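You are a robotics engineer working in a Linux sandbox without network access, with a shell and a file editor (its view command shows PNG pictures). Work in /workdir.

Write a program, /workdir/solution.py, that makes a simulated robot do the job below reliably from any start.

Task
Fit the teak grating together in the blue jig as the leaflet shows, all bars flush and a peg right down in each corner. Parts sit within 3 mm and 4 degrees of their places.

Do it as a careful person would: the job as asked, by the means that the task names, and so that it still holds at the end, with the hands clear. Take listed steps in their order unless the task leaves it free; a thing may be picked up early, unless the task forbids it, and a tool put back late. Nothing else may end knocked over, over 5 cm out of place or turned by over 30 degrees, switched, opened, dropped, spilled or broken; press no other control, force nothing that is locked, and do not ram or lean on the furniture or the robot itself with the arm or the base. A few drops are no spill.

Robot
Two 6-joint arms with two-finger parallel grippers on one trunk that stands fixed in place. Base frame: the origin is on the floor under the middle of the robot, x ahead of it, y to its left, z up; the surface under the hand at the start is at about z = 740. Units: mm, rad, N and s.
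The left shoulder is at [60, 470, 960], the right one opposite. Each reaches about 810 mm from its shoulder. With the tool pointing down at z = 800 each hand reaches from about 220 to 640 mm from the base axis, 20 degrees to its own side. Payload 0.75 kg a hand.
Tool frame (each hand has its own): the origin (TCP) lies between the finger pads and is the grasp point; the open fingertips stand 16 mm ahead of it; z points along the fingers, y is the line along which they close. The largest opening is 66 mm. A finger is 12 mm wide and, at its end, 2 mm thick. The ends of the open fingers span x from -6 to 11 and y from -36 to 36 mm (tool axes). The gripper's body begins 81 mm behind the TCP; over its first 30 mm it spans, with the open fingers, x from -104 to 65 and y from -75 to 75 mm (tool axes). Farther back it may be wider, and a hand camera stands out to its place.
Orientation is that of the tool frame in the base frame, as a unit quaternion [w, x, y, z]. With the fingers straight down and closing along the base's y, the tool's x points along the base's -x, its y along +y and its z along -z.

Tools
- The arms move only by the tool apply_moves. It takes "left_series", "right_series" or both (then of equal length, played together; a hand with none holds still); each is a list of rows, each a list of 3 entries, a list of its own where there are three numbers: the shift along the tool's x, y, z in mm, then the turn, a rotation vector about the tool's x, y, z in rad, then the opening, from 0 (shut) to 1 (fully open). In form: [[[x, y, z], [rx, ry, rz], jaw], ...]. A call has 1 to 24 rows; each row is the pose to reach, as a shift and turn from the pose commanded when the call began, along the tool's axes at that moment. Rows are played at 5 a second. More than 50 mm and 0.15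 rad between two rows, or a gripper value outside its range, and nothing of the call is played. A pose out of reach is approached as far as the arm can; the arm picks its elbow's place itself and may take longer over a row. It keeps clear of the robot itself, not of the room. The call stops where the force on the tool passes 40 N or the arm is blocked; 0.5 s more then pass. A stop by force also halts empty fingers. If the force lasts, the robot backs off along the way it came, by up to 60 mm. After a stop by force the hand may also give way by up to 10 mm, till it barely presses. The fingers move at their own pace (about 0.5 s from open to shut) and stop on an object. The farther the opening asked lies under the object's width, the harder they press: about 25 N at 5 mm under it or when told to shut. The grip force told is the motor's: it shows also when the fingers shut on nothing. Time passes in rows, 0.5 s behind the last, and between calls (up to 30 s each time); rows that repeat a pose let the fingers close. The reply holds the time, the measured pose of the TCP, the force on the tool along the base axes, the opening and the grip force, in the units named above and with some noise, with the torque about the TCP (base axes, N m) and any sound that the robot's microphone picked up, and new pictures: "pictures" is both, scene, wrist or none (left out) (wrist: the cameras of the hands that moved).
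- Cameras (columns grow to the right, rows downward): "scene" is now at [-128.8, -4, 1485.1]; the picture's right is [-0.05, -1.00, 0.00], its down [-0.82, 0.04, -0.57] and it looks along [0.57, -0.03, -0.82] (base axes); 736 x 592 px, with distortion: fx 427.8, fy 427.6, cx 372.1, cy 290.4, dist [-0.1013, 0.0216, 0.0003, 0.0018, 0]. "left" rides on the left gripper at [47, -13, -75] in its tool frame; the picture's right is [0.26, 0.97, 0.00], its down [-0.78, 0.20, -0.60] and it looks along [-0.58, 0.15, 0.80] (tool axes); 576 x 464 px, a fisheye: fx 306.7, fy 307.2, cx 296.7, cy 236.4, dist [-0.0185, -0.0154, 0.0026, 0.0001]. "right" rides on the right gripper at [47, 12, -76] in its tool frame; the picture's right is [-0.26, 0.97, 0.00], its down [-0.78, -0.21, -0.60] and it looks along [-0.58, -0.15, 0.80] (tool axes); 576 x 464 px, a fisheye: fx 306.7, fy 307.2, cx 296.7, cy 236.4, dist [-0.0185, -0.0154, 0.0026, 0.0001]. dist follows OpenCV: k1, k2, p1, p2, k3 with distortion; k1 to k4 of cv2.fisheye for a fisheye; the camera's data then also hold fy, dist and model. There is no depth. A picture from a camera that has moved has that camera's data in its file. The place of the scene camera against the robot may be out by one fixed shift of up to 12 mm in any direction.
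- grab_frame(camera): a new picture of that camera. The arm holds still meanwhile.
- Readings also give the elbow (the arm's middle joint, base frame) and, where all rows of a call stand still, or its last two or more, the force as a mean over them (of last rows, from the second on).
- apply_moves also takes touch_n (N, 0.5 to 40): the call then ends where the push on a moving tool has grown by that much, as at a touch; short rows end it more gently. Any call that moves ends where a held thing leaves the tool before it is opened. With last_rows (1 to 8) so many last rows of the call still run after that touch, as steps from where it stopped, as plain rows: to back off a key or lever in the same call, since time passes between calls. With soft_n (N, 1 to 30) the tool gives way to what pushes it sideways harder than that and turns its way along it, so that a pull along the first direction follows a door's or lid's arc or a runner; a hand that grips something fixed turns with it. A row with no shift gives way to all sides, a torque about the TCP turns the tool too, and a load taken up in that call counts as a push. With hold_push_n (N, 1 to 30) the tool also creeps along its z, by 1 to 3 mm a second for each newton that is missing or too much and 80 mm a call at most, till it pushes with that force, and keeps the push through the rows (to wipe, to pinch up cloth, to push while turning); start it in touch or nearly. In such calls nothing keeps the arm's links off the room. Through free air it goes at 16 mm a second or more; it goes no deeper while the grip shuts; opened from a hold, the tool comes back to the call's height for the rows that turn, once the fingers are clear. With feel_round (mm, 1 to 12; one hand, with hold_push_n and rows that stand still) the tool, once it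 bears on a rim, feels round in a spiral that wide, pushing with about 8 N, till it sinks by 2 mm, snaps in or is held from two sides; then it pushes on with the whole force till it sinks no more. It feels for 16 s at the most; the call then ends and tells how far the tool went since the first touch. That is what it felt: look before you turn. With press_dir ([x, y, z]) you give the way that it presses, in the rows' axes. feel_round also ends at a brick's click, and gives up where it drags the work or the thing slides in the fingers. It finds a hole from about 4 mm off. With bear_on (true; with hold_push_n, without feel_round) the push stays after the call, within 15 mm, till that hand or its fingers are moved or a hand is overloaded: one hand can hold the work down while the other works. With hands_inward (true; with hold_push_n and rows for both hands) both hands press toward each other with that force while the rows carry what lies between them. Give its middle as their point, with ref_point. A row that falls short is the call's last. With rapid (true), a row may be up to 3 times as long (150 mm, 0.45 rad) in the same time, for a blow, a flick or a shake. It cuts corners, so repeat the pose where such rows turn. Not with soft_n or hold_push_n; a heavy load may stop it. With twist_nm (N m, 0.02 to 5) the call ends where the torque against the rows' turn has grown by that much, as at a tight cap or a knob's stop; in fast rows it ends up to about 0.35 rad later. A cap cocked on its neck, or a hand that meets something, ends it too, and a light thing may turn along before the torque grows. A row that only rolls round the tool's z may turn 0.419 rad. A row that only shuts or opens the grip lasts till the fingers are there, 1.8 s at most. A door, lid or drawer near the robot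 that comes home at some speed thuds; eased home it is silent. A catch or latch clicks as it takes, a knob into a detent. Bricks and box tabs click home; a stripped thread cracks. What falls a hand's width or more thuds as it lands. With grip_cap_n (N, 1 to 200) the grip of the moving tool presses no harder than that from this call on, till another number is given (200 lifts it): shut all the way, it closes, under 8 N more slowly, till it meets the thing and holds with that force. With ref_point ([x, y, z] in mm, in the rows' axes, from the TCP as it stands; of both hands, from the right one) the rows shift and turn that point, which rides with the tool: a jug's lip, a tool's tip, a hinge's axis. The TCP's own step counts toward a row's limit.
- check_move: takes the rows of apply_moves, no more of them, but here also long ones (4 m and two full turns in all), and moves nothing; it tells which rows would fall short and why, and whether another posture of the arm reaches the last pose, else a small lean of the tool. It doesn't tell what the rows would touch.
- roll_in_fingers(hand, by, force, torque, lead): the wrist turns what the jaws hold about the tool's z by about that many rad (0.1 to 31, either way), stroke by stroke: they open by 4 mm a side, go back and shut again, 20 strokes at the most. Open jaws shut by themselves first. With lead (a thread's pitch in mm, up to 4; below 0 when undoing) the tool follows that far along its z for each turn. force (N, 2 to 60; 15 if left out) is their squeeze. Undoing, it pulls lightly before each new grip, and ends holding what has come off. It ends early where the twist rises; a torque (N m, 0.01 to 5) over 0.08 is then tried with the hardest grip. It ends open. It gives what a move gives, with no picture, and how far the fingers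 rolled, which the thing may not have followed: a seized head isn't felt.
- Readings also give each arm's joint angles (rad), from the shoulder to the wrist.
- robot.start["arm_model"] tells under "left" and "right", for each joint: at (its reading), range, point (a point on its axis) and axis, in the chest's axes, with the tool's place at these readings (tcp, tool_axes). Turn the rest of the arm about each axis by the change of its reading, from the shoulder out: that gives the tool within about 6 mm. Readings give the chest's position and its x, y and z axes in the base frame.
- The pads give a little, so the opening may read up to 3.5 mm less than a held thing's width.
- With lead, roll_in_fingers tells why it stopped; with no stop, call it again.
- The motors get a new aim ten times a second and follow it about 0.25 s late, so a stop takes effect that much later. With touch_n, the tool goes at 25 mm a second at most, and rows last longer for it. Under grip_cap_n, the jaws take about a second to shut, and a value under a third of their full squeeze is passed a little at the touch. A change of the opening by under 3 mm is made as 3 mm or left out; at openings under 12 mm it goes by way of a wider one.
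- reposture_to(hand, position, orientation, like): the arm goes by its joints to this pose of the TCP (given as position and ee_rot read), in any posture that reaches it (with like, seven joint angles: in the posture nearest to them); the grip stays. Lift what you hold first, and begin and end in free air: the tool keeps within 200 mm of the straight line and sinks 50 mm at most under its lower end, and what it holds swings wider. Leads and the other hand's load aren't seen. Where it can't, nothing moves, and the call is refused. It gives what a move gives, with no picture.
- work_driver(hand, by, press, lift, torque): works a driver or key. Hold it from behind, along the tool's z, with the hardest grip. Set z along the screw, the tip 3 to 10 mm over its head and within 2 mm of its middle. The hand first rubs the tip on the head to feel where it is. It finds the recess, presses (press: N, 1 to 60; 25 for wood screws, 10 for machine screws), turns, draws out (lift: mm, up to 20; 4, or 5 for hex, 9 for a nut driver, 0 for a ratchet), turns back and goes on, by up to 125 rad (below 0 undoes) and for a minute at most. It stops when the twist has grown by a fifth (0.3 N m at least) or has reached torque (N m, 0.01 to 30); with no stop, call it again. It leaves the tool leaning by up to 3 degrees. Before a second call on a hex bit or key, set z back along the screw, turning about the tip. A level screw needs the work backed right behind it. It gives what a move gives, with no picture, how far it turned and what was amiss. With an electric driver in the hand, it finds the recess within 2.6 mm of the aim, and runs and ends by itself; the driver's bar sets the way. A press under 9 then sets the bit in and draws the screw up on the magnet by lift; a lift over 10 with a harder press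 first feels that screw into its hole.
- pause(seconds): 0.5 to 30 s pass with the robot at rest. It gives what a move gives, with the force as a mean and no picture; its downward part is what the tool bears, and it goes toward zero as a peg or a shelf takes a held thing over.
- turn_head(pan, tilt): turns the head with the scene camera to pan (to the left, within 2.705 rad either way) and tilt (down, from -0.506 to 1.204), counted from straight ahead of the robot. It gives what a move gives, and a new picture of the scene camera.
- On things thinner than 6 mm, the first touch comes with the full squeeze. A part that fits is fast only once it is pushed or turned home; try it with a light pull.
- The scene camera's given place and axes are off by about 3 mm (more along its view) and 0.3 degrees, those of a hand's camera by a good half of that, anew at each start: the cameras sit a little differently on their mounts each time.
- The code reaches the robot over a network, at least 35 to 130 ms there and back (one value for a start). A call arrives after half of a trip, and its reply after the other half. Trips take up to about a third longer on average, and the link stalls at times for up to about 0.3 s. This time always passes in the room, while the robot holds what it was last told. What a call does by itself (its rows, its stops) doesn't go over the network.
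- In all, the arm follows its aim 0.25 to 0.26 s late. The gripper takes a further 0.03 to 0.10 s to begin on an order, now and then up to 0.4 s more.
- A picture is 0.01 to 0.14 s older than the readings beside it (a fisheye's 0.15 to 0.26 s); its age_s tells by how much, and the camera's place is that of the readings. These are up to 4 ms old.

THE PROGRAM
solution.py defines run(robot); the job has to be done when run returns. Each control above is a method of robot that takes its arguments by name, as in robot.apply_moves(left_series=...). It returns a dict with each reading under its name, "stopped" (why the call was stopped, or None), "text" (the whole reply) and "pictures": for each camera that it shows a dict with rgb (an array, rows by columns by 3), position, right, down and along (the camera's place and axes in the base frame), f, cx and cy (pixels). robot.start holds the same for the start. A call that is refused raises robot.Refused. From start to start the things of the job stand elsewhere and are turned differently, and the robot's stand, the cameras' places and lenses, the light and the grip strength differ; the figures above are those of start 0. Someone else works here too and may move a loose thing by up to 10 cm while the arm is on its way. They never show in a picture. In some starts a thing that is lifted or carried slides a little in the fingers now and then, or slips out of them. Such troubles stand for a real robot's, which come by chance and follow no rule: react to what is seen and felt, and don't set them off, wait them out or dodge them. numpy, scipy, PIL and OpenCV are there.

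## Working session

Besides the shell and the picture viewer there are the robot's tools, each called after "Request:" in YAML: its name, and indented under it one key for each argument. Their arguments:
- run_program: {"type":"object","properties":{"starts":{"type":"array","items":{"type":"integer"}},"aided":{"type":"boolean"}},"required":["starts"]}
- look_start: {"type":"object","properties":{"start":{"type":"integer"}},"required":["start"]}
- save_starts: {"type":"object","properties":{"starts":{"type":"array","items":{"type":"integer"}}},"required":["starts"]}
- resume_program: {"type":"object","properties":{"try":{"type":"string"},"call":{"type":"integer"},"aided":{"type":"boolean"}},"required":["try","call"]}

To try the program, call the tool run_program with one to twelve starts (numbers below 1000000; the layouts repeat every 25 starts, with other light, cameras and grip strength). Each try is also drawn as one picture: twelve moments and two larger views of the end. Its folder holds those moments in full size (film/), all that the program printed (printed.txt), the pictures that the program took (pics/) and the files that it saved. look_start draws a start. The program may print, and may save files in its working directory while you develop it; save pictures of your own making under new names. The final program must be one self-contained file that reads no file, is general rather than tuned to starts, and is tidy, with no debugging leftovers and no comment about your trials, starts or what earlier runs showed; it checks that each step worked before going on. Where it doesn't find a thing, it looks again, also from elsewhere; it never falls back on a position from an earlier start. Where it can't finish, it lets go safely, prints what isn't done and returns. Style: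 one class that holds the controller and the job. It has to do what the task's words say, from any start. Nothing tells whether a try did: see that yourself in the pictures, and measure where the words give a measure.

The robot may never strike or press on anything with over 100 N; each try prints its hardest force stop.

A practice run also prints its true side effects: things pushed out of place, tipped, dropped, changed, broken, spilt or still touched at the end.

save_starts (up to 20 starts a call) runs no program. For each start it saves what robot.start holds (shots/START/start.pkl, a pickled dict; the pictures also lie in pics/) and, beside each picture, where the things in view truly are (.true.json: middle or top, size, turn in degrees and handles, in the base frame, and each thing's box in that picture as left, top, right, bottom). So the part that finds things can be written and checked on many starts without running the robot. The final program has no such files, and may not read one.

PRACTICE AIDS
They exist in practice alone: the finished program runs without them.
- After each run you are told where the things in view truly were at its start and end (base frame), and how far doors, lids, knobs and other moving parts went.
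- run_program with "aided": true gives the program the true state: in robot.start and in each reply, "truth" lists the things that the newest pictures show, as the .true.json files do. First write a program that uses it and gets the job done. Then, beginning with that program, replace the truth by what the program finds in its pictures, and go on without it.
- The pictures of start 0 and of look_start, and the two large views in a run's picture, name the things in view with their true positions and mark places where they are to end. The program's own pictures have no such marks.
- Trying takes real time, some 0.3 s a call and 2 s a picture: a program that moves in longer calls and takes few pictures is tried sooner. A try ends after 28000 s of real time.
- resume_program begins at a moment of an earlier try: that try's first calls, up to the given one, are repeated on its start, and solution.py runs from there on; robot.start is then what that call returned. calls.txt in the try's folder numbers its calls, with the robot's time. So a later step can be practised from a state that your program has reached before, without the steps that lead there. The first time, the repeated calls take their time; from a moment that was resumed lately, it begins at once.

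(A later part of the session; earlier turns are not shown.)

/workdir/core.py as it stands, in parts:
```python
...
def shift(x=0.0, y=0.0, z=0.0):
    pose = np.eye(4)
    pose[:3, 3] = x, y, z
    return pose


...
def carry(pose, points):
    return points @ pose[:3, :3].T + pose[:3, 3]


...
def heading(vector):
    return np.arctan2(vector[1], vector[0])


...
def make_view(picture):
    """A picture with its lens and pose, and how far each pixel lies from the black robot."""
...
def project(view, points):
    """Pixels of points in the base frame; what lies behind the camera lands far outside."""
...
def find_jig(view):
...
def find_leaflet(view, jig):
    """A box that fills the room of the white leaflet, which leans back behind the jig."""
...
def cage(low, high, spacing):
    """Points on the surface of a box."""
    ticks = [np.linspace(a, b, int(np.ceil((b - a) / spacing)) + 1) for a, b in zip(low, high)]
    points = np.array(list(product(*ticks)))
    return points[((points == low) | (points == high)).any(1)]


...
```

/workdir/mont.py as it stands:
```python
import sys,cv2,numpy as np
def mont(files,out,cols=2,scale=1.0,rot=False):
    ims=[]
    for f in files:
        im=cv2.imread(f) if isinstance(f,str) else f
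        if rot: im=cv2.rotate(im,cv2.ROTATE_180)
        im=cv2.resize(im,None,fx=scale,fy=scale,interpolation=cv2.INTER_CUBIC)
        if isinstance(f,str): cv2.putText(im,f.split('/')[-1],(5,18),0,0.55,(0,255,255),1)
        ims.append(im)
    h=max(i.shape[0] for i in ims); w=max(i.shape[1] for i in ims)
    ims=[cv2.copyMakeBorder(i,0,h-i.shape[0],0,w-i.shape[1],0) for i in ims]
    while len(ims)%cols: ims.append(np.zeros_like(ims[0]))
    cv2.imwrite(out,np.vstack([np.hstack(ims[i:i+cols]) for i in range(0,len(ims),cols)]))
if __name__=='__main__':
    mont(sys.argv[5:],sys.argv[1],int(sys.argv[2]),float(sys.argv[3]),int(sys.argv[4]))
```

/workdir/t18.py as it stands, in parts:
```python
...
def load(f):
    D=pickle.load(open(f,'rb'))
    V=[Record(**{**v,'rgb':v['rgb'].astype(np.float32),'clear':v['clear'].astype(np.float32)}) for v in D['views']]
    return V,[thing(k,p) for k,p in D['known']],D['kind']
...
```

View /workdir/v/m1.jpg

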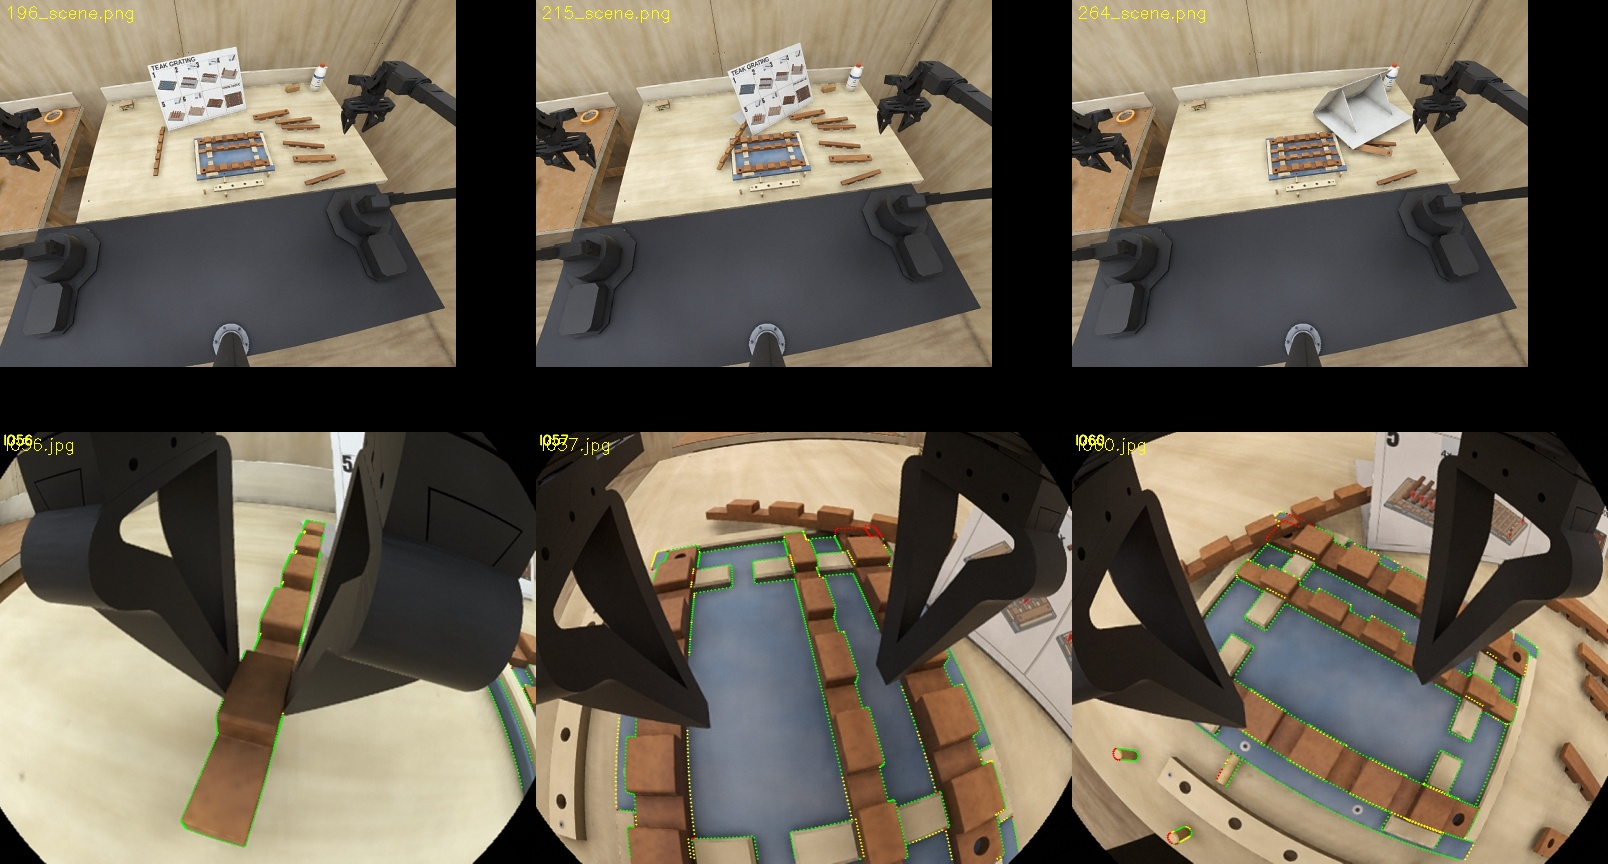

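```bash
cd /workdir && cat > t23.py <<'E'
from core import *
import json,sys,glob
from PIL import Image
from mont import mont
np.set_printoptions(linewidth=200,suppress=True,precision=1)
def pic(f):
    J=json.load(open(f[:-4]+'.json')); J=J.get('camera',J) if isinstance(J.get('camera'),dict) else J; J['rgb']=np.array(Image.open(f).convert('RGB')); return J
def draw(v,box):
    im=v.rgb[...,::-1].astype(np.uint8).copy(); pose,half=box
    for u in project(v,carry(pose,cage(-half,half,14))[cage(-half,half,14)[:,0]==-half[0]]): cv2.circle(im,tuple(u.round().astype(int).tolist()),1,(0,0,255),-1)
    return im
if __name__=='__main__':
  ims=[]
  for r in sys.argv[1:]:
    f=sorted(glob.glob(f'runs/{r}/pics/*_scene.png'))[1]; v=make_view(pic(f)); j=find_jig(v); box=find_leaflet(v,j)
    foot=box[0]@shift(-100,0,-120); print(r,j.pose[:2,3],foot[:3,3],np.degrees(heading(foot[:,0])).round(),box[1]); ims.append(draw(v,box)[20:330,130:600])
  mont(ims,'v/m1.jpg',2,1.5)
E
python t23.py 026_start26 026_start25 026_start33 026_start34; grep -ho '"name": "grating leaflet"[^}]*' shots/*/pics/000_scene.true.json | cut -c26-140
```

```text
026_start26 [ 468.2 -109. ] [727. -24. 740.] 14.0 [100.  226.7 220. ]
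026_start25 [519.9 -57.1] [700. -90. 740.] 6.0 [100.  228.4 220. ]
026_start33 [570.   96.7] [802. 162. 740.] 11.0 [100.  226.4 220. ]
026_start34 [522.3  37.3] [764. 114. 740.] -6.0 [100.  227.9 220. ]
```

View /workdir/v/m1.jpg

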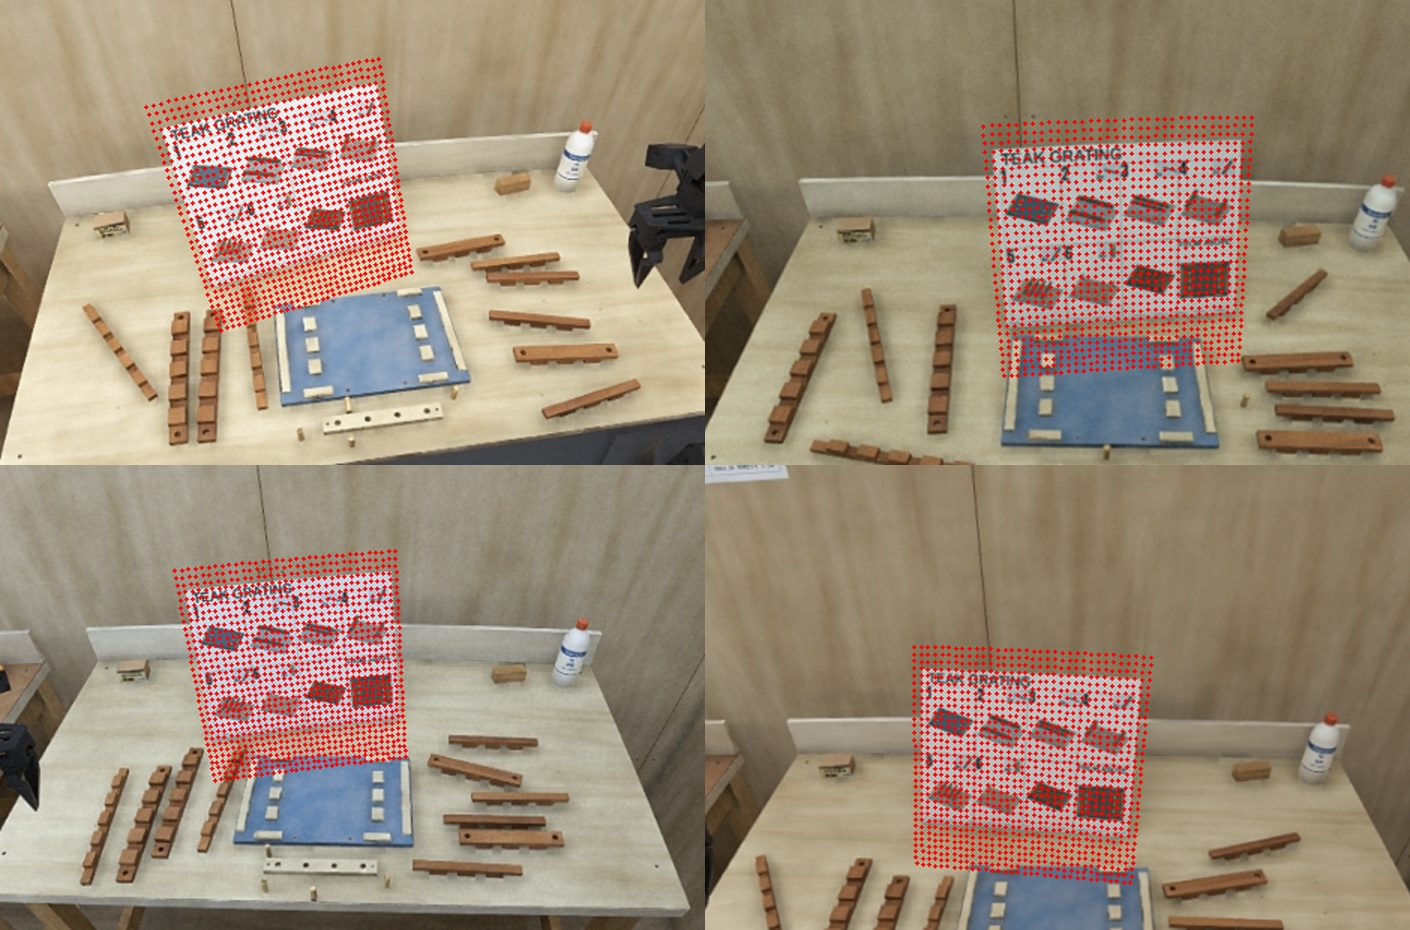

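```bash
cd /workdir; ls; wc -l src/*.py
```

```text
V.pkl
V2.pkl
ba.py
base.py
base2.py
build.py
cal.py
cam.py
core.py
dev1.py
dev2.py
dev3.py
dev4.py
dev5.py
devdrag.py
devlib.py
devrun.py
devstress.py
ed.py
fing.py
kin.py
lay.py
lg.sh
log.txt
mont.py
pics
runs
shots
solution.py
src
src_019.bak
src_022.bak
start0
t1.py
t10.py
t11.py
t12.py
t13.py
t14.py
t15.py
t16.py
t17.py
t18.py
t19.py
t2.py
t20.py
t21.py
t22.py
t23.py
t3.py
t4.py
t5.py
t6.py
t7.py
t8.py
t9.py
v
vis.py
  160 src/a_geom.py
   97 src/b_parts.py
  254 src/c_vision.py
  267 src/d_search.py
   77 src/d_zgrips.py
  209 src/e_arm.py
  564 src/f_job.py
 1628 total
```

```bash
cd /workdir; cat src/a_geom.py src/b_parts.py src/c_vision.py
```

```text
"""Fits the teak grating together in its jig.

Every part is found by fitting a model of its outline to the pictures. The arms are first
calibrated against the jig; each part is then picked, measured in the hand, steered over its
place, lowered, and checked before the next one is fetched.
Units are mm and rad; poses are 4 x 4 matrices in the base frame.
"""
from itertools import product
from types import SimpleNamespace as Record

import cv2
import numpy as np
from scipy.spatial.transform import Rotation

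# ---------------------------------------------------------------------------- poses


def shift(x=0.0, y=0.0, z=0.0):
    pose = np.eye(4)
    pose[:3, 3] = x, y, z
    return pose


def turn(axis, angle):
    """Rotation about the x (0), y (1) or z (2) axis."""
    pose, a, b = np.eye(4), (axis + 1) % 3, (axis + 2) % 3
    pose[a, a] = pose[b, b] = np.cos(angle)
    pose[b, a], pose[a, b] = np.sin(angle), -np.sin(angle)
    return pose


def from_twist(twist):
    """Pose from a shift followed by a rotation vector."""
    pose = shift(*twist[:3])
    pose[:3, :3] = cv2.Rodrigues(np.array(twist[3:], float))[0]
    return pose


def to_twist(pose):
    return np.r_[pose[:3, 3], Rotation.from_matrix(pose[:3, :3]).as_rotvec()]


def inverse(pose):
    result = np.eye(4)
    result[:3, :3] = pose[:3, :3].T
    result[:3, 3] = -pose[:3, 3] @ pose[:3, :3]
    return result


def carry(pose, points):
    return points @ pose[:3, :3].T + pose[:3, 3]


def difference(pose, reference):
    """Shift and turn, along the base axes, that take the reference to the pose."""
    rotation = Rotation.from_matrix(pose[:3, :3] @ reference[:3, :3].T)
    return np.r_[pose[:3, 3] - reference[:3, 3], rotation.as_rotvec()]


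def heading(vector):
    return np.arctan2(vector[1], vector[0])


def unit(vectors):
    return vectors / np.maximum(np.linalg.norm(vectors, axis=-1, keepdims=True), 1e-9)


def hand_down(yaw, pitch=0.0, lean=0.0):
    """Fingers down, hand camera looking along yaw, the fingers pitched forward."""
    return turn(2, yaw) @ turn(0, lean) @ turn(1, np.pi - pitch)


# ---------------------------------------------------------------------------- the arms

UPPER_ARM, ELBOW_OFFSET, FOREARM, HAND = 300.0, 60.0, 300.0, 199.8
JOINT_LOW = np.array([-3.0, -1.7, 0.36, -3.0, 0.12, -3.02])
JOINT_HIGH = np.array([3.0, 1.215, 2.9, 3.0, 2.17, 3.02])
CAMERA_MOUNT = {"left": (47.1, -12.55, -74.95, -0.5433, -0.4186, 1.2640),
                "right": (47.25, 12.65, -74.75, -0.4478, -0.5822, 1.7592)}
FULL_OPENING, FINGER_TIP = 66.0, 17.6
# Errors of an arm: joint offsets, sag of three joints, place of its base, place of its tool.
CALIBRATION_SPREAD = np.r_[[0.04] * 6, [0.015] * 3, [7.0] * 3, [0.006] * 3, [0.6] * 3, [0.003] * 3]


def shoulder(side):
    """side is 1 for the left arm and -1 for the right one."""
    return np.array([60.0, 470.0 * side, 960.0])


def forward(side, q):
    """Tool pose at the six joint angles."""
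    pose = shift(*shoulder(side)) @ turn(2, -side * q[0]) @ turn(1, q[1])
    pose = pose @ shift(ELBOW_OFFSET, 0, UPPER_ARM) @ turn(1, q[2]) @ shift(z=FOREARM)
    return pose @ turn(2, -side * q[3]) @ turn(1, q[4]) @ turn(2, -side * q[5]) @ shift(z=HAND)


def backward(side, pose):
    """Joint angles for a tool pose. Beyond reach the elbow angle falls below its limit."""
    wrist = pose[:3, 3] - HAND * pose[:3, 2] - shoulder(side)
    upper, skew = np.hypot(UPPER_ARM, ELBOW_OFFSET), np.arctan2(ELBOW_OFFSET, UPPER_ARM)
    cosine = (wrist @ wrist - upper ** 2 - FOREARM ** 2) / (2 * upper * FOREARM)
    bend = np.arccos(np.clip(cosine, -1, 1))
    slope = np.arctan2(np.hypot(wrist[0], wrist[1]), wrist[2])
    lift = slope - np.arctan2(FOREARM * np.sin(bend), upper + FOREARM * np.cos(bend)) - skew
    rest = (turn(2, heading(wrist)) @ turn(1, lift + bend + skew))[:3, :3].T @ pose[:3, :3]
    return np.array([-side * heading(wrist), lift, bend + skew, -side * heading(rest[:, 2]),
                     np.arccos(np.clip(rest[2, 2], -1, 1)),
                     -side * np.arctan2(rest[2, 1], -rest[2, 0])])


def gravity_loads(q):
    """The load of the arm's weight on shoulder, elbow and wrist, each about 1 at its most."""
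    upper, fore = np.sin(q[1] + 0.2), np.sin(q[1] + q[2])
    hand = np.sin(q[1] + q[2] + q[4] * np.cos(q[3]))
    return np.array([0.55 * upper + 0.35 * fore + 0.1 * hand, 0.75 * fore + 0.25 * hand, hand])


def joint_errors(q, errors):
    """How far the true joint angles lie from their readings."""
    sag = errors[6:9] * gravity_loads(q)
    return errors[:6] + [0, sag[0], sag[1], 0, sag[2], 0]


def friction_lag(q):
    """Command less reading of each joint while it moves in the negative and positive sense."""
    upper, elbow, _ = gravity_loads(q)
    return np.array([[-2, -4 - 50 * upper, -4 - 6 * elbow, -4, -6, -4],
                     [2, 2 - 11 * upper, 1, 4, 4, 4]]) / 1000


def resting_lag(q):
    """The command less reading that leaves the joints where they are."""
    return friction_lag(q).mean(0)


def base_error(side, errors):
    return shift(*shoulder(side)) @ from_twist(errors[9:15]) @ shift(*-shoulder(side))


def true_forward(side, q, errors):
    return (base_error(side, errors) @ forward(side, q + joint_errors(q, errors))
            @ from_twist(errors[15:]))


def true_backward(side, pose, errors):
    q = backward(side, inverse(base_error(side, errors)) @ pose @ inverse(from_twist(errors[15:])))
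    return q - joint_errors(q - joint_errors(q, errors), errors)


def slack(q):
    """Distance of the joints from their nearest limit."""
    return min((q - JOINT_LOW).min(), (JOINT_HIGH - q).min())


def jacobian(function, x, step=1e-5):
    """Derivative of a pose-valued function."""
    here = function(x)
    return np.array([difference(function(x + d), here) for d in step * np.eye(len(x))]).T / step


# ---------------------------------------------------------------------------- the parts

TABLE, PLATE, BAR_HEIGHT, PEG_LENGTH, PEG_RADIUS = 740.0, 12.0, 20.0, 30.0, 5.0
PALE, BLUE, TEAK, OAK = range(4)
# log(red / green) and log(blue / green) of each material
CHROMA = np.array([[0.06, -0.21], [-0.26, 0.28], [0.45, -0.36], [0.2, -0.42]])


def solid(rings):
    """Edges of a convex solid through stacked rings of corners, with their faces' normals."""
    corners, n, top = np.concatenate(rings).astype(float), len(rings[0]), len(rings) - 1
    faces = [list(range(n))[::-1], list(range(top * n, top * n + n))]
    faces += [[k + i, k + (i + 1) % n, k + n + (i + 1) % n, k + n + i]
              for k in range(0, top * n, n) for i in range(n)]
    sides = {}
    for face in faces:
        a, b, c, d = corners[face[:4]]
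        for edge in zip(face, face[1:] + face[:1]):
            sides.setdefault(tuple(sorted(edge)), []).append(unit(np.cross(c - a, d - b)))
    return corners[np.array(list(sides))], np.array(list(sides.values()))


def block(centre, half, bottom, top, chamfer=(0.0, 0.0)):
    def ring(z, inset):
        return [[*(np.add(centre, np.subtract(half, inset) * corner)), z]
                for corner in ((-1, -1), (1, -1), (1, 1), (-1, 1))]
    return solid([ring(bottom, 0), ring(top - max(*chamfer, 0.5), 0), ring(top, chamfer)])


def model(solids, materials, axes=np.eye(3)):
    """A part made of solids; each is also bounded by slabs along the axes, for ray casting."""
    spans = [edges.reshape(-1, 3) @ axes.T for edges, _ in solids]
    return Record(edges=np.concatenate([edges for edges, _ in solids]),
                  normals=np.concatenate([normals for _, normals in solids]),
                  edge_material=np.repeat(materials, [len(edges) for edges, _ in solids]),
                  materials=np.array(materials), axes=axes,
                  slabs=np.array([[span.min(0), span.max(0)] for span in spans]))


def jig_model():
    """The plate, long along x, with its fences and guide blocks, and the peg rack before it."""
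    guides = [((154.3 * s, 0), (8, 96)) for s in (-1, 1)]
    guides += [((100 * s, 104.3 * t), (25, 8)) for s in (-1, 1) for t in (-1, 1)]
    guides += [((100 * s, 50 * t), (11, 15.7)) for s in (-1, 1) for t in (-1, 0, 1)]
    solids = [block((0, 0), (166, 116), 0, PLATE), block((0, 168), (100, 14), 0, PLATE)]
    solids += [block(*guide, PLATE, PLATE + 8, (2, 2)) for guide in guides]
    return model(solids, [BLUE] + [PALE] * (len(solids) - 1))


def bar_model(length, width):
    """Along x. Long bars have their teeth up, short ones down."""
    reach, up = (100, 1) if length > 200 else (50, -1)
    solids = [block((0, 0), (length / 2, width / 2), -BAR_HEIGHT / 2, 0)]
    solids += [block((x, 0), (15.6, width / 2), 0, BAR_HEIGHT / 2, (1.3, 0))
               for x in range(-reach, reach + 1, 50)]
    flip = np.array([1, up, up])
    bar = model([(edges * flip, normals * flip) for edges, normals in solids], [TEAK] * len(solids))
    bar.half = np.array([length, width, BAR_HEIGHT]) / 2
    return bar


def peg_model():
    """Along z."""
    angles = np.arange(16) * np.pi / 8
    around = np.c_[np.cos(angles), np.sin(angles), 0 * angles]
    rings = [around * (PEG_RADIUS - inset) + [0, 0, end * (PEG_LENGTH / 2 - back)]
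             for end, inset, back in ((-1, 1, 0), (-1, 0, 1), (1, 0, 1), (1, 1, 0))]
    peg = model([solid(rings)], [OAK], np.r_[around[:8], [[0, 0, 1]]])
    peg.half = np.array([PEG_RADIUS, PEG_RADIUS, PEG_LENGTH / 2])
    return peg


MODELS = {"jig": jig_model(), "peg": peg_model(),
          "long frame rail": bar_model(292, 30), "long bearer": bar_model(292, 18),
          "short frame rail": bar_model(192, 30), "cross slat": bar_model(192, 18)}


def thing(kind, pose):
    return Record(kind=kind, model=MODELS[kind], pose=pose)


def lying(kind, plane, roll):
    """Pose of a bar that lies on the plane, rolled from upright by so many quarter turns."""
    return plane @ shift(z=MODELS[kind].half[2 - roll % 2]) @ turn(0, roll * np.pi / 2)


def leaflet_steps():
    """Kind and pose in the jig of every part, in the order of assembly."""
    level, across = PLATE + BAR_HEIGHT / 2, turn(2, np.pi / 2)
    steps = [("long frame rail", shift(0, y, level)) for y in (-81, 81)]
    steps += [("long bearer", shift(0, y, level)) for y in (-25, 25)]
    steps += [("short frame rail", shift(x, 0, level) @ across) for x in (131, -131)]
    steps += [("cross slat", shift(x, 0, level) @ across) for x in (75, 25, -25, -75)]
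    return steps + [("peg", shift(x, y, PLATE + PEG_LENGTH / 2))
                    for y in (-81, 81) for x in (131, -131)]


# ---------------------------------------------------------------------------- pictures

POSE_SPREAD = np.array([0.7, 0.7, 0.7, 0.003, 0.003, 0.003])  # of a calibrated hand camera
COARSE, MEDIUM, FINE = (24, 16, 10, 6, 4, 3), (12, 8, 5, 3, 3), (6, 4, 3)  # pixels to seek edges in


def make_view(picture):
    """A picture with its lens and pose, and how far each pixel lies from the black robot."""
    rgb = picture["rgb"].astype(np.float32)
    smooth = cv2.GaussianBlur(rgb, (0, 0), 1.2)
    red, green, blue = np.moveaxis(smooth, 2, 0)
    value = smooth.max(2)
    dark = (value < 0.36 * np.percentile(value, 85)) & (red < 1.22 * green + 2) & (blue < 1.45 * red + 4)
    dark = cv2.morphologyEx(dark.astype(np.uint8), cv2.MORPH_OPEN, np.ones((7, 7), np.uint8))
    pose = shift(*picture["position"])
    axes = np.array([picture["right"], picture["down"], picture["along"]], float).T
    pose[:3, :3] = Rotation.from_matrix(axes).as_matrix()
    return Record(rgb=rgb, pose=pose, fisheye=picture["model"] == "fisheye",
                  focal=np.array([picture["f"], picture["fy"]]), dist=np.array(picture["dist"], float),
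                  centre=np.array([picture["cx"], picture["cy"]]),
                  clear=cv2.distanceTransform(np.pad(1 - dark, 1), cv2.DIST_L2, 3)[1:-1, 1:-1])


def project(view, points):
    """Pixels of points in the base frame; what lies behind the camera lands far outside."""
    local, k = carry(inverse(view.pose), points), view.dist
    if view.fisheye:
        radius = np.maximum(np.hypot(local[..., 0], local[..., 1]), 1e-9)
        angle = np.arctan2(radius, local[..., 2])
        bent = angle * np.polyval([*k[::-1], 1], np.minimum(angle ** 2, 2))
        return local[..., :2] * (bent / radius)[..., None] * view.focal + view.centre
    x, y = np.moveaxis(local[..., :2] / np.maximum(local[..., 2:], 1e-3), -1, 0)
    r2 = np.minimum(x * x + y * y, 3)
    gain = np.polyval([k[4], k[1], k[0], 1], r2)
    return np.stack([x * gain + 2 * k[2] * x * y + k[3] * (r2 + 2 * x * x),
                     y * gain + 2 * k[3] * x * y + k[2] * (r2 + 2 * y * y)], -1) * view.focal + view.centre


def rays(view, pixels):
    """Directions in the base frame through a list of pixels."""
    flat = (pixels - view.centre) / view.focal
    if view.fisheye:
        angle = bent = np.linalg.norm(flat, axis=1, keepdims=True)
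        for _ in range(6):
            angle = bent / np.polyval([*view.dist[::-1], 1], np.minimum(angle ** 2, 2))
        local = np.c_[unit(flat) * np.sin(angle), np.cos(angle)]
    else:
        flat = cv2.undistortPoints(flat[:, None], np.eye(3), view.dist)[:, 0]
        local = unit(np.c_[flat, np.ones(len(flat))])
    return local @ view.pose[:3, :3].T


def sample(image, pixels):
    """The image at a two-dimensional array of pixels; zero outside it."""
    return cv2.remap(image, np.clip(pixels, -9, 9999).astype(np.float32), None, cv2.INTER_LINEAR)


def chroma(rgb):
    logs = np.log(rgb + 6)
    return logs[..., ::2] - logs[..., 1:2]


def cast(scene, origin, directions):
    """Range, material and index of what each ray meets first; pale wood if it meets nothing."""
    nearest = np.full(len(directions), np.inf)
    material, index = np.full(len(directions), PALE), np.full(len(directions), -1)
    for i, item in enumerate(scene):
        axes = item.pose[:3, :3] @ item.model.axes.T
        slabs = item.model.slabs - (origin - item.pose[:3, 3]) @ axes
        rate = 1 / (directions @ axes + 1e-12)
        a, b = slabs[:, 0].min(0) * rate, slabs[:, 1].max(0) * rate
        near = np.flatnonzero(np.maximum(np.minimum(a, b).max(1), 0) < np.maximum(a, b).min(1))
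        a, b = slabs[:, 0] * rate[near, None], slabs[:, 1] * rate[near, None]
        enter, leave = np.minimum(a, b).max(2), np.maximum(a, b).min(2)
        enter[(enter >= leave) | (enter <= 0)] = np.inf
        hit = enter.min(1) < nearest[near]
        nearest[near[hit]], index[near[hit]] = enter.min(1)[hit], i
        material[near[hit]] = item.model.materials[enter.argmin(1)[hit]]
    return nearest, material, index


def outline(view, scene, item, spacing):
    """Points on the item's contour that the camera should see against another material."""
    shape, eye = item.model, carry(inverse(item.pose), view.pose[:3, 3])
    facing = np.einsum("ejk,ek->ej", shape.normals, eye - shape.edges[:, 0]) > 0
    edge = np.flatnonzero(facing[:, 0] != facing[:, 1])
    a, b = shape.edges[edge, 0], shape.edges[edge, 1]
    closest = np.linalg.norm(np.array([a, b, (a + b) / 2]) - eye, axis=2).min(0)
    counts = np.round(np.linalg.norm(b - a, axis=1) / closest * view.focal[0] / spacing).astype(int)
    if not counts.any():
        return None
    edge, a, b = (np.repeat(values, counts, 0) for values in (edge, a, b))
    local = a + (b - a) * np.concatenate([(np.arange(n) + 0.5) / n for n in counts if n])[:, None]
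    pixel, ahead, outside = project(view, carry(item.pose, np.array(
        [local, local + 0.5 * unit(b - a), local + 0.3 * shape.normals[edge].sum(1)])))
    normal = unit((ahead - pixel)[:, ::-1] * [1, -1])
    normal *= np.sign(((outside - pixel) * normal).sum(1))[:, None]
    distance = np.linalg.norm(local - eye, axis=1)
    keep = sample(view.clear, pixel[None])[0] > 4
    keep &= np.linalg.norm(ahead - pixel, axis=1) * distance > 0.1 * view.focal[0]
    if not keep.any():
        return None
    edge, local, pixel, normal, distance = (v[keep] for v in (edge, local, pixel, normal, distance))
    probes = rays(view, np.concatenate([pixel + step * normal for step in (2.2, 3.8, -2.2)]))
    ranges, material, index = (v.reshape(3, -1) for v in cast(scene, view.pose[:3, 3], probes))
    own, me = shape.edge_material[edge], [other is item for other in scene].index(True)
    keep = (material[0] != own) & (material[1] == material[0]) & (material[2] == own) & (index[2] == me)
    keep &= (ranges[0] > distance - np.where(index[0] == me, 8, 2)) & (ranges[2] > distance - 25)
    if not keep.any():
        return None
    return Record(view=view, item=item, local=local[keep], pixel=pixel[keep], normal=normal[keep],
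                  contrast=(CHROMA[own] - CHROMA[material[0]])[keep])


def steepest(profiles):
    """Where each profile rises most, in samples from its middle."""
    rise = np.diff(profiles, axis=1)
    rise = np.maximum(rise - 0.25 * rise.max(1, keepdims=True), 0) + 1e-9
    return rise @ (np.arange(rise.shape[1]) - (rise.shape[1] - 1) / 2) / rise.sum(1)


def seek_edges(contour, reach):
    """Looks across each contour point for the expected change of colour."""
    view, steps, rows = contour.view, np.arange(-reach - 4, reach + 5), np.arange(len(contour.pixel))
    lines = contour.pixel[:, None] + steps[:, None] * contour.normal[:, None]
    along = (contour.normal[:, ::-1] * [-1, 1])[:, None]
    colours = sum(sample(view.rgb, lines + k * along) for k in (-1.2, 0, 1.2)) / 3
    free = sample(view.clear, lines) > 2
    likeness = np.einsum("nsk,nk->ns", chroma(colours), contour.contrast)
    likeness /= (contour.contrast ** 2).sum(1)[:, None]

    def at(values, k):
        return values[:, 4 + k:len(steps) - 4 + k]
    change = sum(at(likeness, -k) - at(likeness, k) for k in (1, 2, 3)) / 3
    change *= at(free, -3) & at(free, 0) & at(free, 3)
    best = (np.minimum(change, 1 + 0.2 * change) * (1 - 0.35 * (steps[4:-4] / reach) ** 2)).argmax(1)
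    near = colours[rows[:, None], best[:, None] + np.arange(1, 8)]
    inner, outer = unit(near[:, :2].mean(1)), near[:, -2:].mean(1)
    telling = outer - inner * (inner * outer).sum(1)[:, None]
    offset = best - reach + steepest(np.einsum("nsk,nk->ns", near, telling))
    contour.found = (change[rows, best] > 0.33) & (best > 0) & (best < 2 * reach)
    contour.seen = contour.pixel + contour.normal * offset[:, None]


def misfit(view, points, normals, seen):
    """Pixel error across each edge, and its change with a move of the edge's point."""
    pixels = project(view, points + np.r_[np.zeros((1, 3)), 0.05 * np.eye(3)][:, None])
    across = (pixels * normals).sum(2)
    return (seen * normals).sum(1) - across[0], (across[1:] - across[0]).T / 0.05


def twist_gradient(frame, points, gradient):
    """Turns a gradient for moves of points into one for a twist of the frame they ride on."""
    gradient = gradient @ frame[:3, :3]
    return np.c_[gradient, np.cross(carry(inverse(frame), points), gradient)]


def freedom(item, spread, frame=None):
    """Lets a fit move the item (or the view) by a twist of the frame, with that prior spread."""
    covariance = np.diag(np.square(spread)) if np.ndim(spread) == 1 else spread
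    return Record(item=item, start=item.pose, frame=item.pose if frame is None else frame,
                  prior=np.linalg.inv(covariance + 1e-10 * np.eye(6)), twist=np.zeros(6))


def resting(item, slide, spin):
    """The freedom of a thing that rests on a level surface."""
    return freedom(item, [slide, slide, 0, 0, 0, spin], shift(*item.pose[:3, 3]))


def fit(views, scene, items, freedoms, reaches):
    """Moves what is free until the items' outlines lie on the pictures' edges.

    Each item is told how many of its contour points are in sight and how many were met.
    Returns the information that the pictures hold on the twists.
    """
    twists = np.concatenate([free.twist for free in freedoms])
    prior = np.zeros((len(twists), len(twists)))
    for k, free in enumerate(freedoms):
        prior[6 * k:6 * k + 6, 6 * k:6 * k + 6] = free.prior
    information = 0 * prior
    for reach in reaches:
        contours = [outline(view, scene, item, 4 if reach < 6 else 6) for view in views for item in items]
        contours = [contour for contour in contours if contour]
        for contour in contours:
            seek_edges(contour, reach)
        for sharpness in (1, 1.5, 2.5):
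            scale = max(0.5, reach / 3 / sharpness)
            information, pull = 0 * prior, -prior @ twists
            for item in items:
                item.in_sight = item.met = 0
            for contour in contours:
                view, points = contour.view, carry(contour.item.pose, contour.local)
                error, gradient = misfit(view, points, contour.normal, contour.seen)
                rows = np.zeros((len(error), len(twists)))
                for k, free in enumerate(freedoms):
                    if free.item is view or free.item is contour.item:
                        rows[:, 6 * k:6 * k + 6] = twist_gradient(
                            free.frame, points, -gradient if free.item is view else gradient)
                weight = contour.found / (1 + (error / scale) ** 2) ** 2 / (2 * scale) ** 2
                information += rows.T @ (rows * weight[:, None])
                pull += rows.T @ (weight * error)
                contour.item.in_sight += len(error)
                contour.item.met += int((contour.found & (abs(error) < 1.3)).sum())
            twists += np.linalg.solve(information + prior, pull)
            for free, twist in zip(freedoms, twists.reshape(-1, 6)):
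                free.item.pose = free.frame @ from_twist(twist) @ inverse(free.frame) @ free.start
    return information


def refine(views, known, free, reaches):
    """Fits one thing to several pictures, each of whose cameras may be a little out."""
    views = [Record(**vars(view)) for view in views]
    cameras = [freedom(view, 1.5 * POSE_SPREAD) for view in views] if len(views) > 1 else []
    fit(views, known + [free.item], [free.item], [free] + cameras, reaches)
    return free.item


def agreement(item):
    """Share of the item's expected contour that the last fit met."""
    return item.met / (item.in_sight + 5)


def fit_mount(picture, nominal, opening):
    """The hand camera's pose in the tool frame, from the outline of the open fingers."""
    view, lines = make_view(picture), []
    for s in (-1, 1):
        far, near = np.array([[x, s * (opening / 2 + 0.07), FINGER_TIP] for x in (-1.43, 8.4)])
        lines += [(far, [-0.356, 0.097 * s, -1], 2, 26, [-1, -3 * s, 0]),
                  (far, [1, 0, 0], 2, 8, [0, -s, 1]),
                  (near + [0, 2.09 * s, 0], [0.2, 0.432 * s, -1], 2, 26, [1, s, 0.5])]
    points, tangents, outward = np.concatenate(
        [[[start + t * np.array(way), way, out] for t in np.linspace(first, last, 8)]
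         for start, way, first, last, out in lines]).transpose(1, 0, 2)
    grey, rows = view.rgb.mean(2), np.arange(len(points))
    prior, twist = np.diag([1.5 ** -2] * 3 + [0.003 ** -2] * 3), np.zeros(6)
    view.pose = nominal
    for reach in (20, 16, 12, 8, 6, 4, 3, 3):
        pixel, ahead, outside = project(view, np.array(
            [points, points + 0.3 * tangents, points + 0.2 * outward]))
        normal = unit((ahead - pixel)[:, ::-1] * [1, -1])
        normal *= np.sign(((outside - pixel) * normal).sum(1))[:, None]
        shades = sample(grey, pixel[:, None] + np.arange(-reach - 3, reach + 4)[:, None] * normal[:, None])
        rise = np.log((shades[:, 5:-1] + 10) / (shades[:, 1:-5] + 10))
        best = rise.argmax(1)
        offset = best - reach + steepest(shades[rows[:, None], best[:, None] + np.arange(7)])
        error, gradient = misfit(view, points, normal, pixel + normal * offset[:, None])
        gradient = twist_gradient(nominal, points, -gradient)
        weight = 4 * (rise.max(1) > 0.6) / (1 + (error / max(0.5, reach / 3)) ** 2) ** 2
        twist += np.linalg.solve(gradient.T @ (gradient * weight[:, None]) + prior,
                                 gradient.T @ (weight * error) - prior @ twist)
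        view.pose = nominal @ from_twist(twist)
    return view.pose, np.mean(abs(error) < 1)
```

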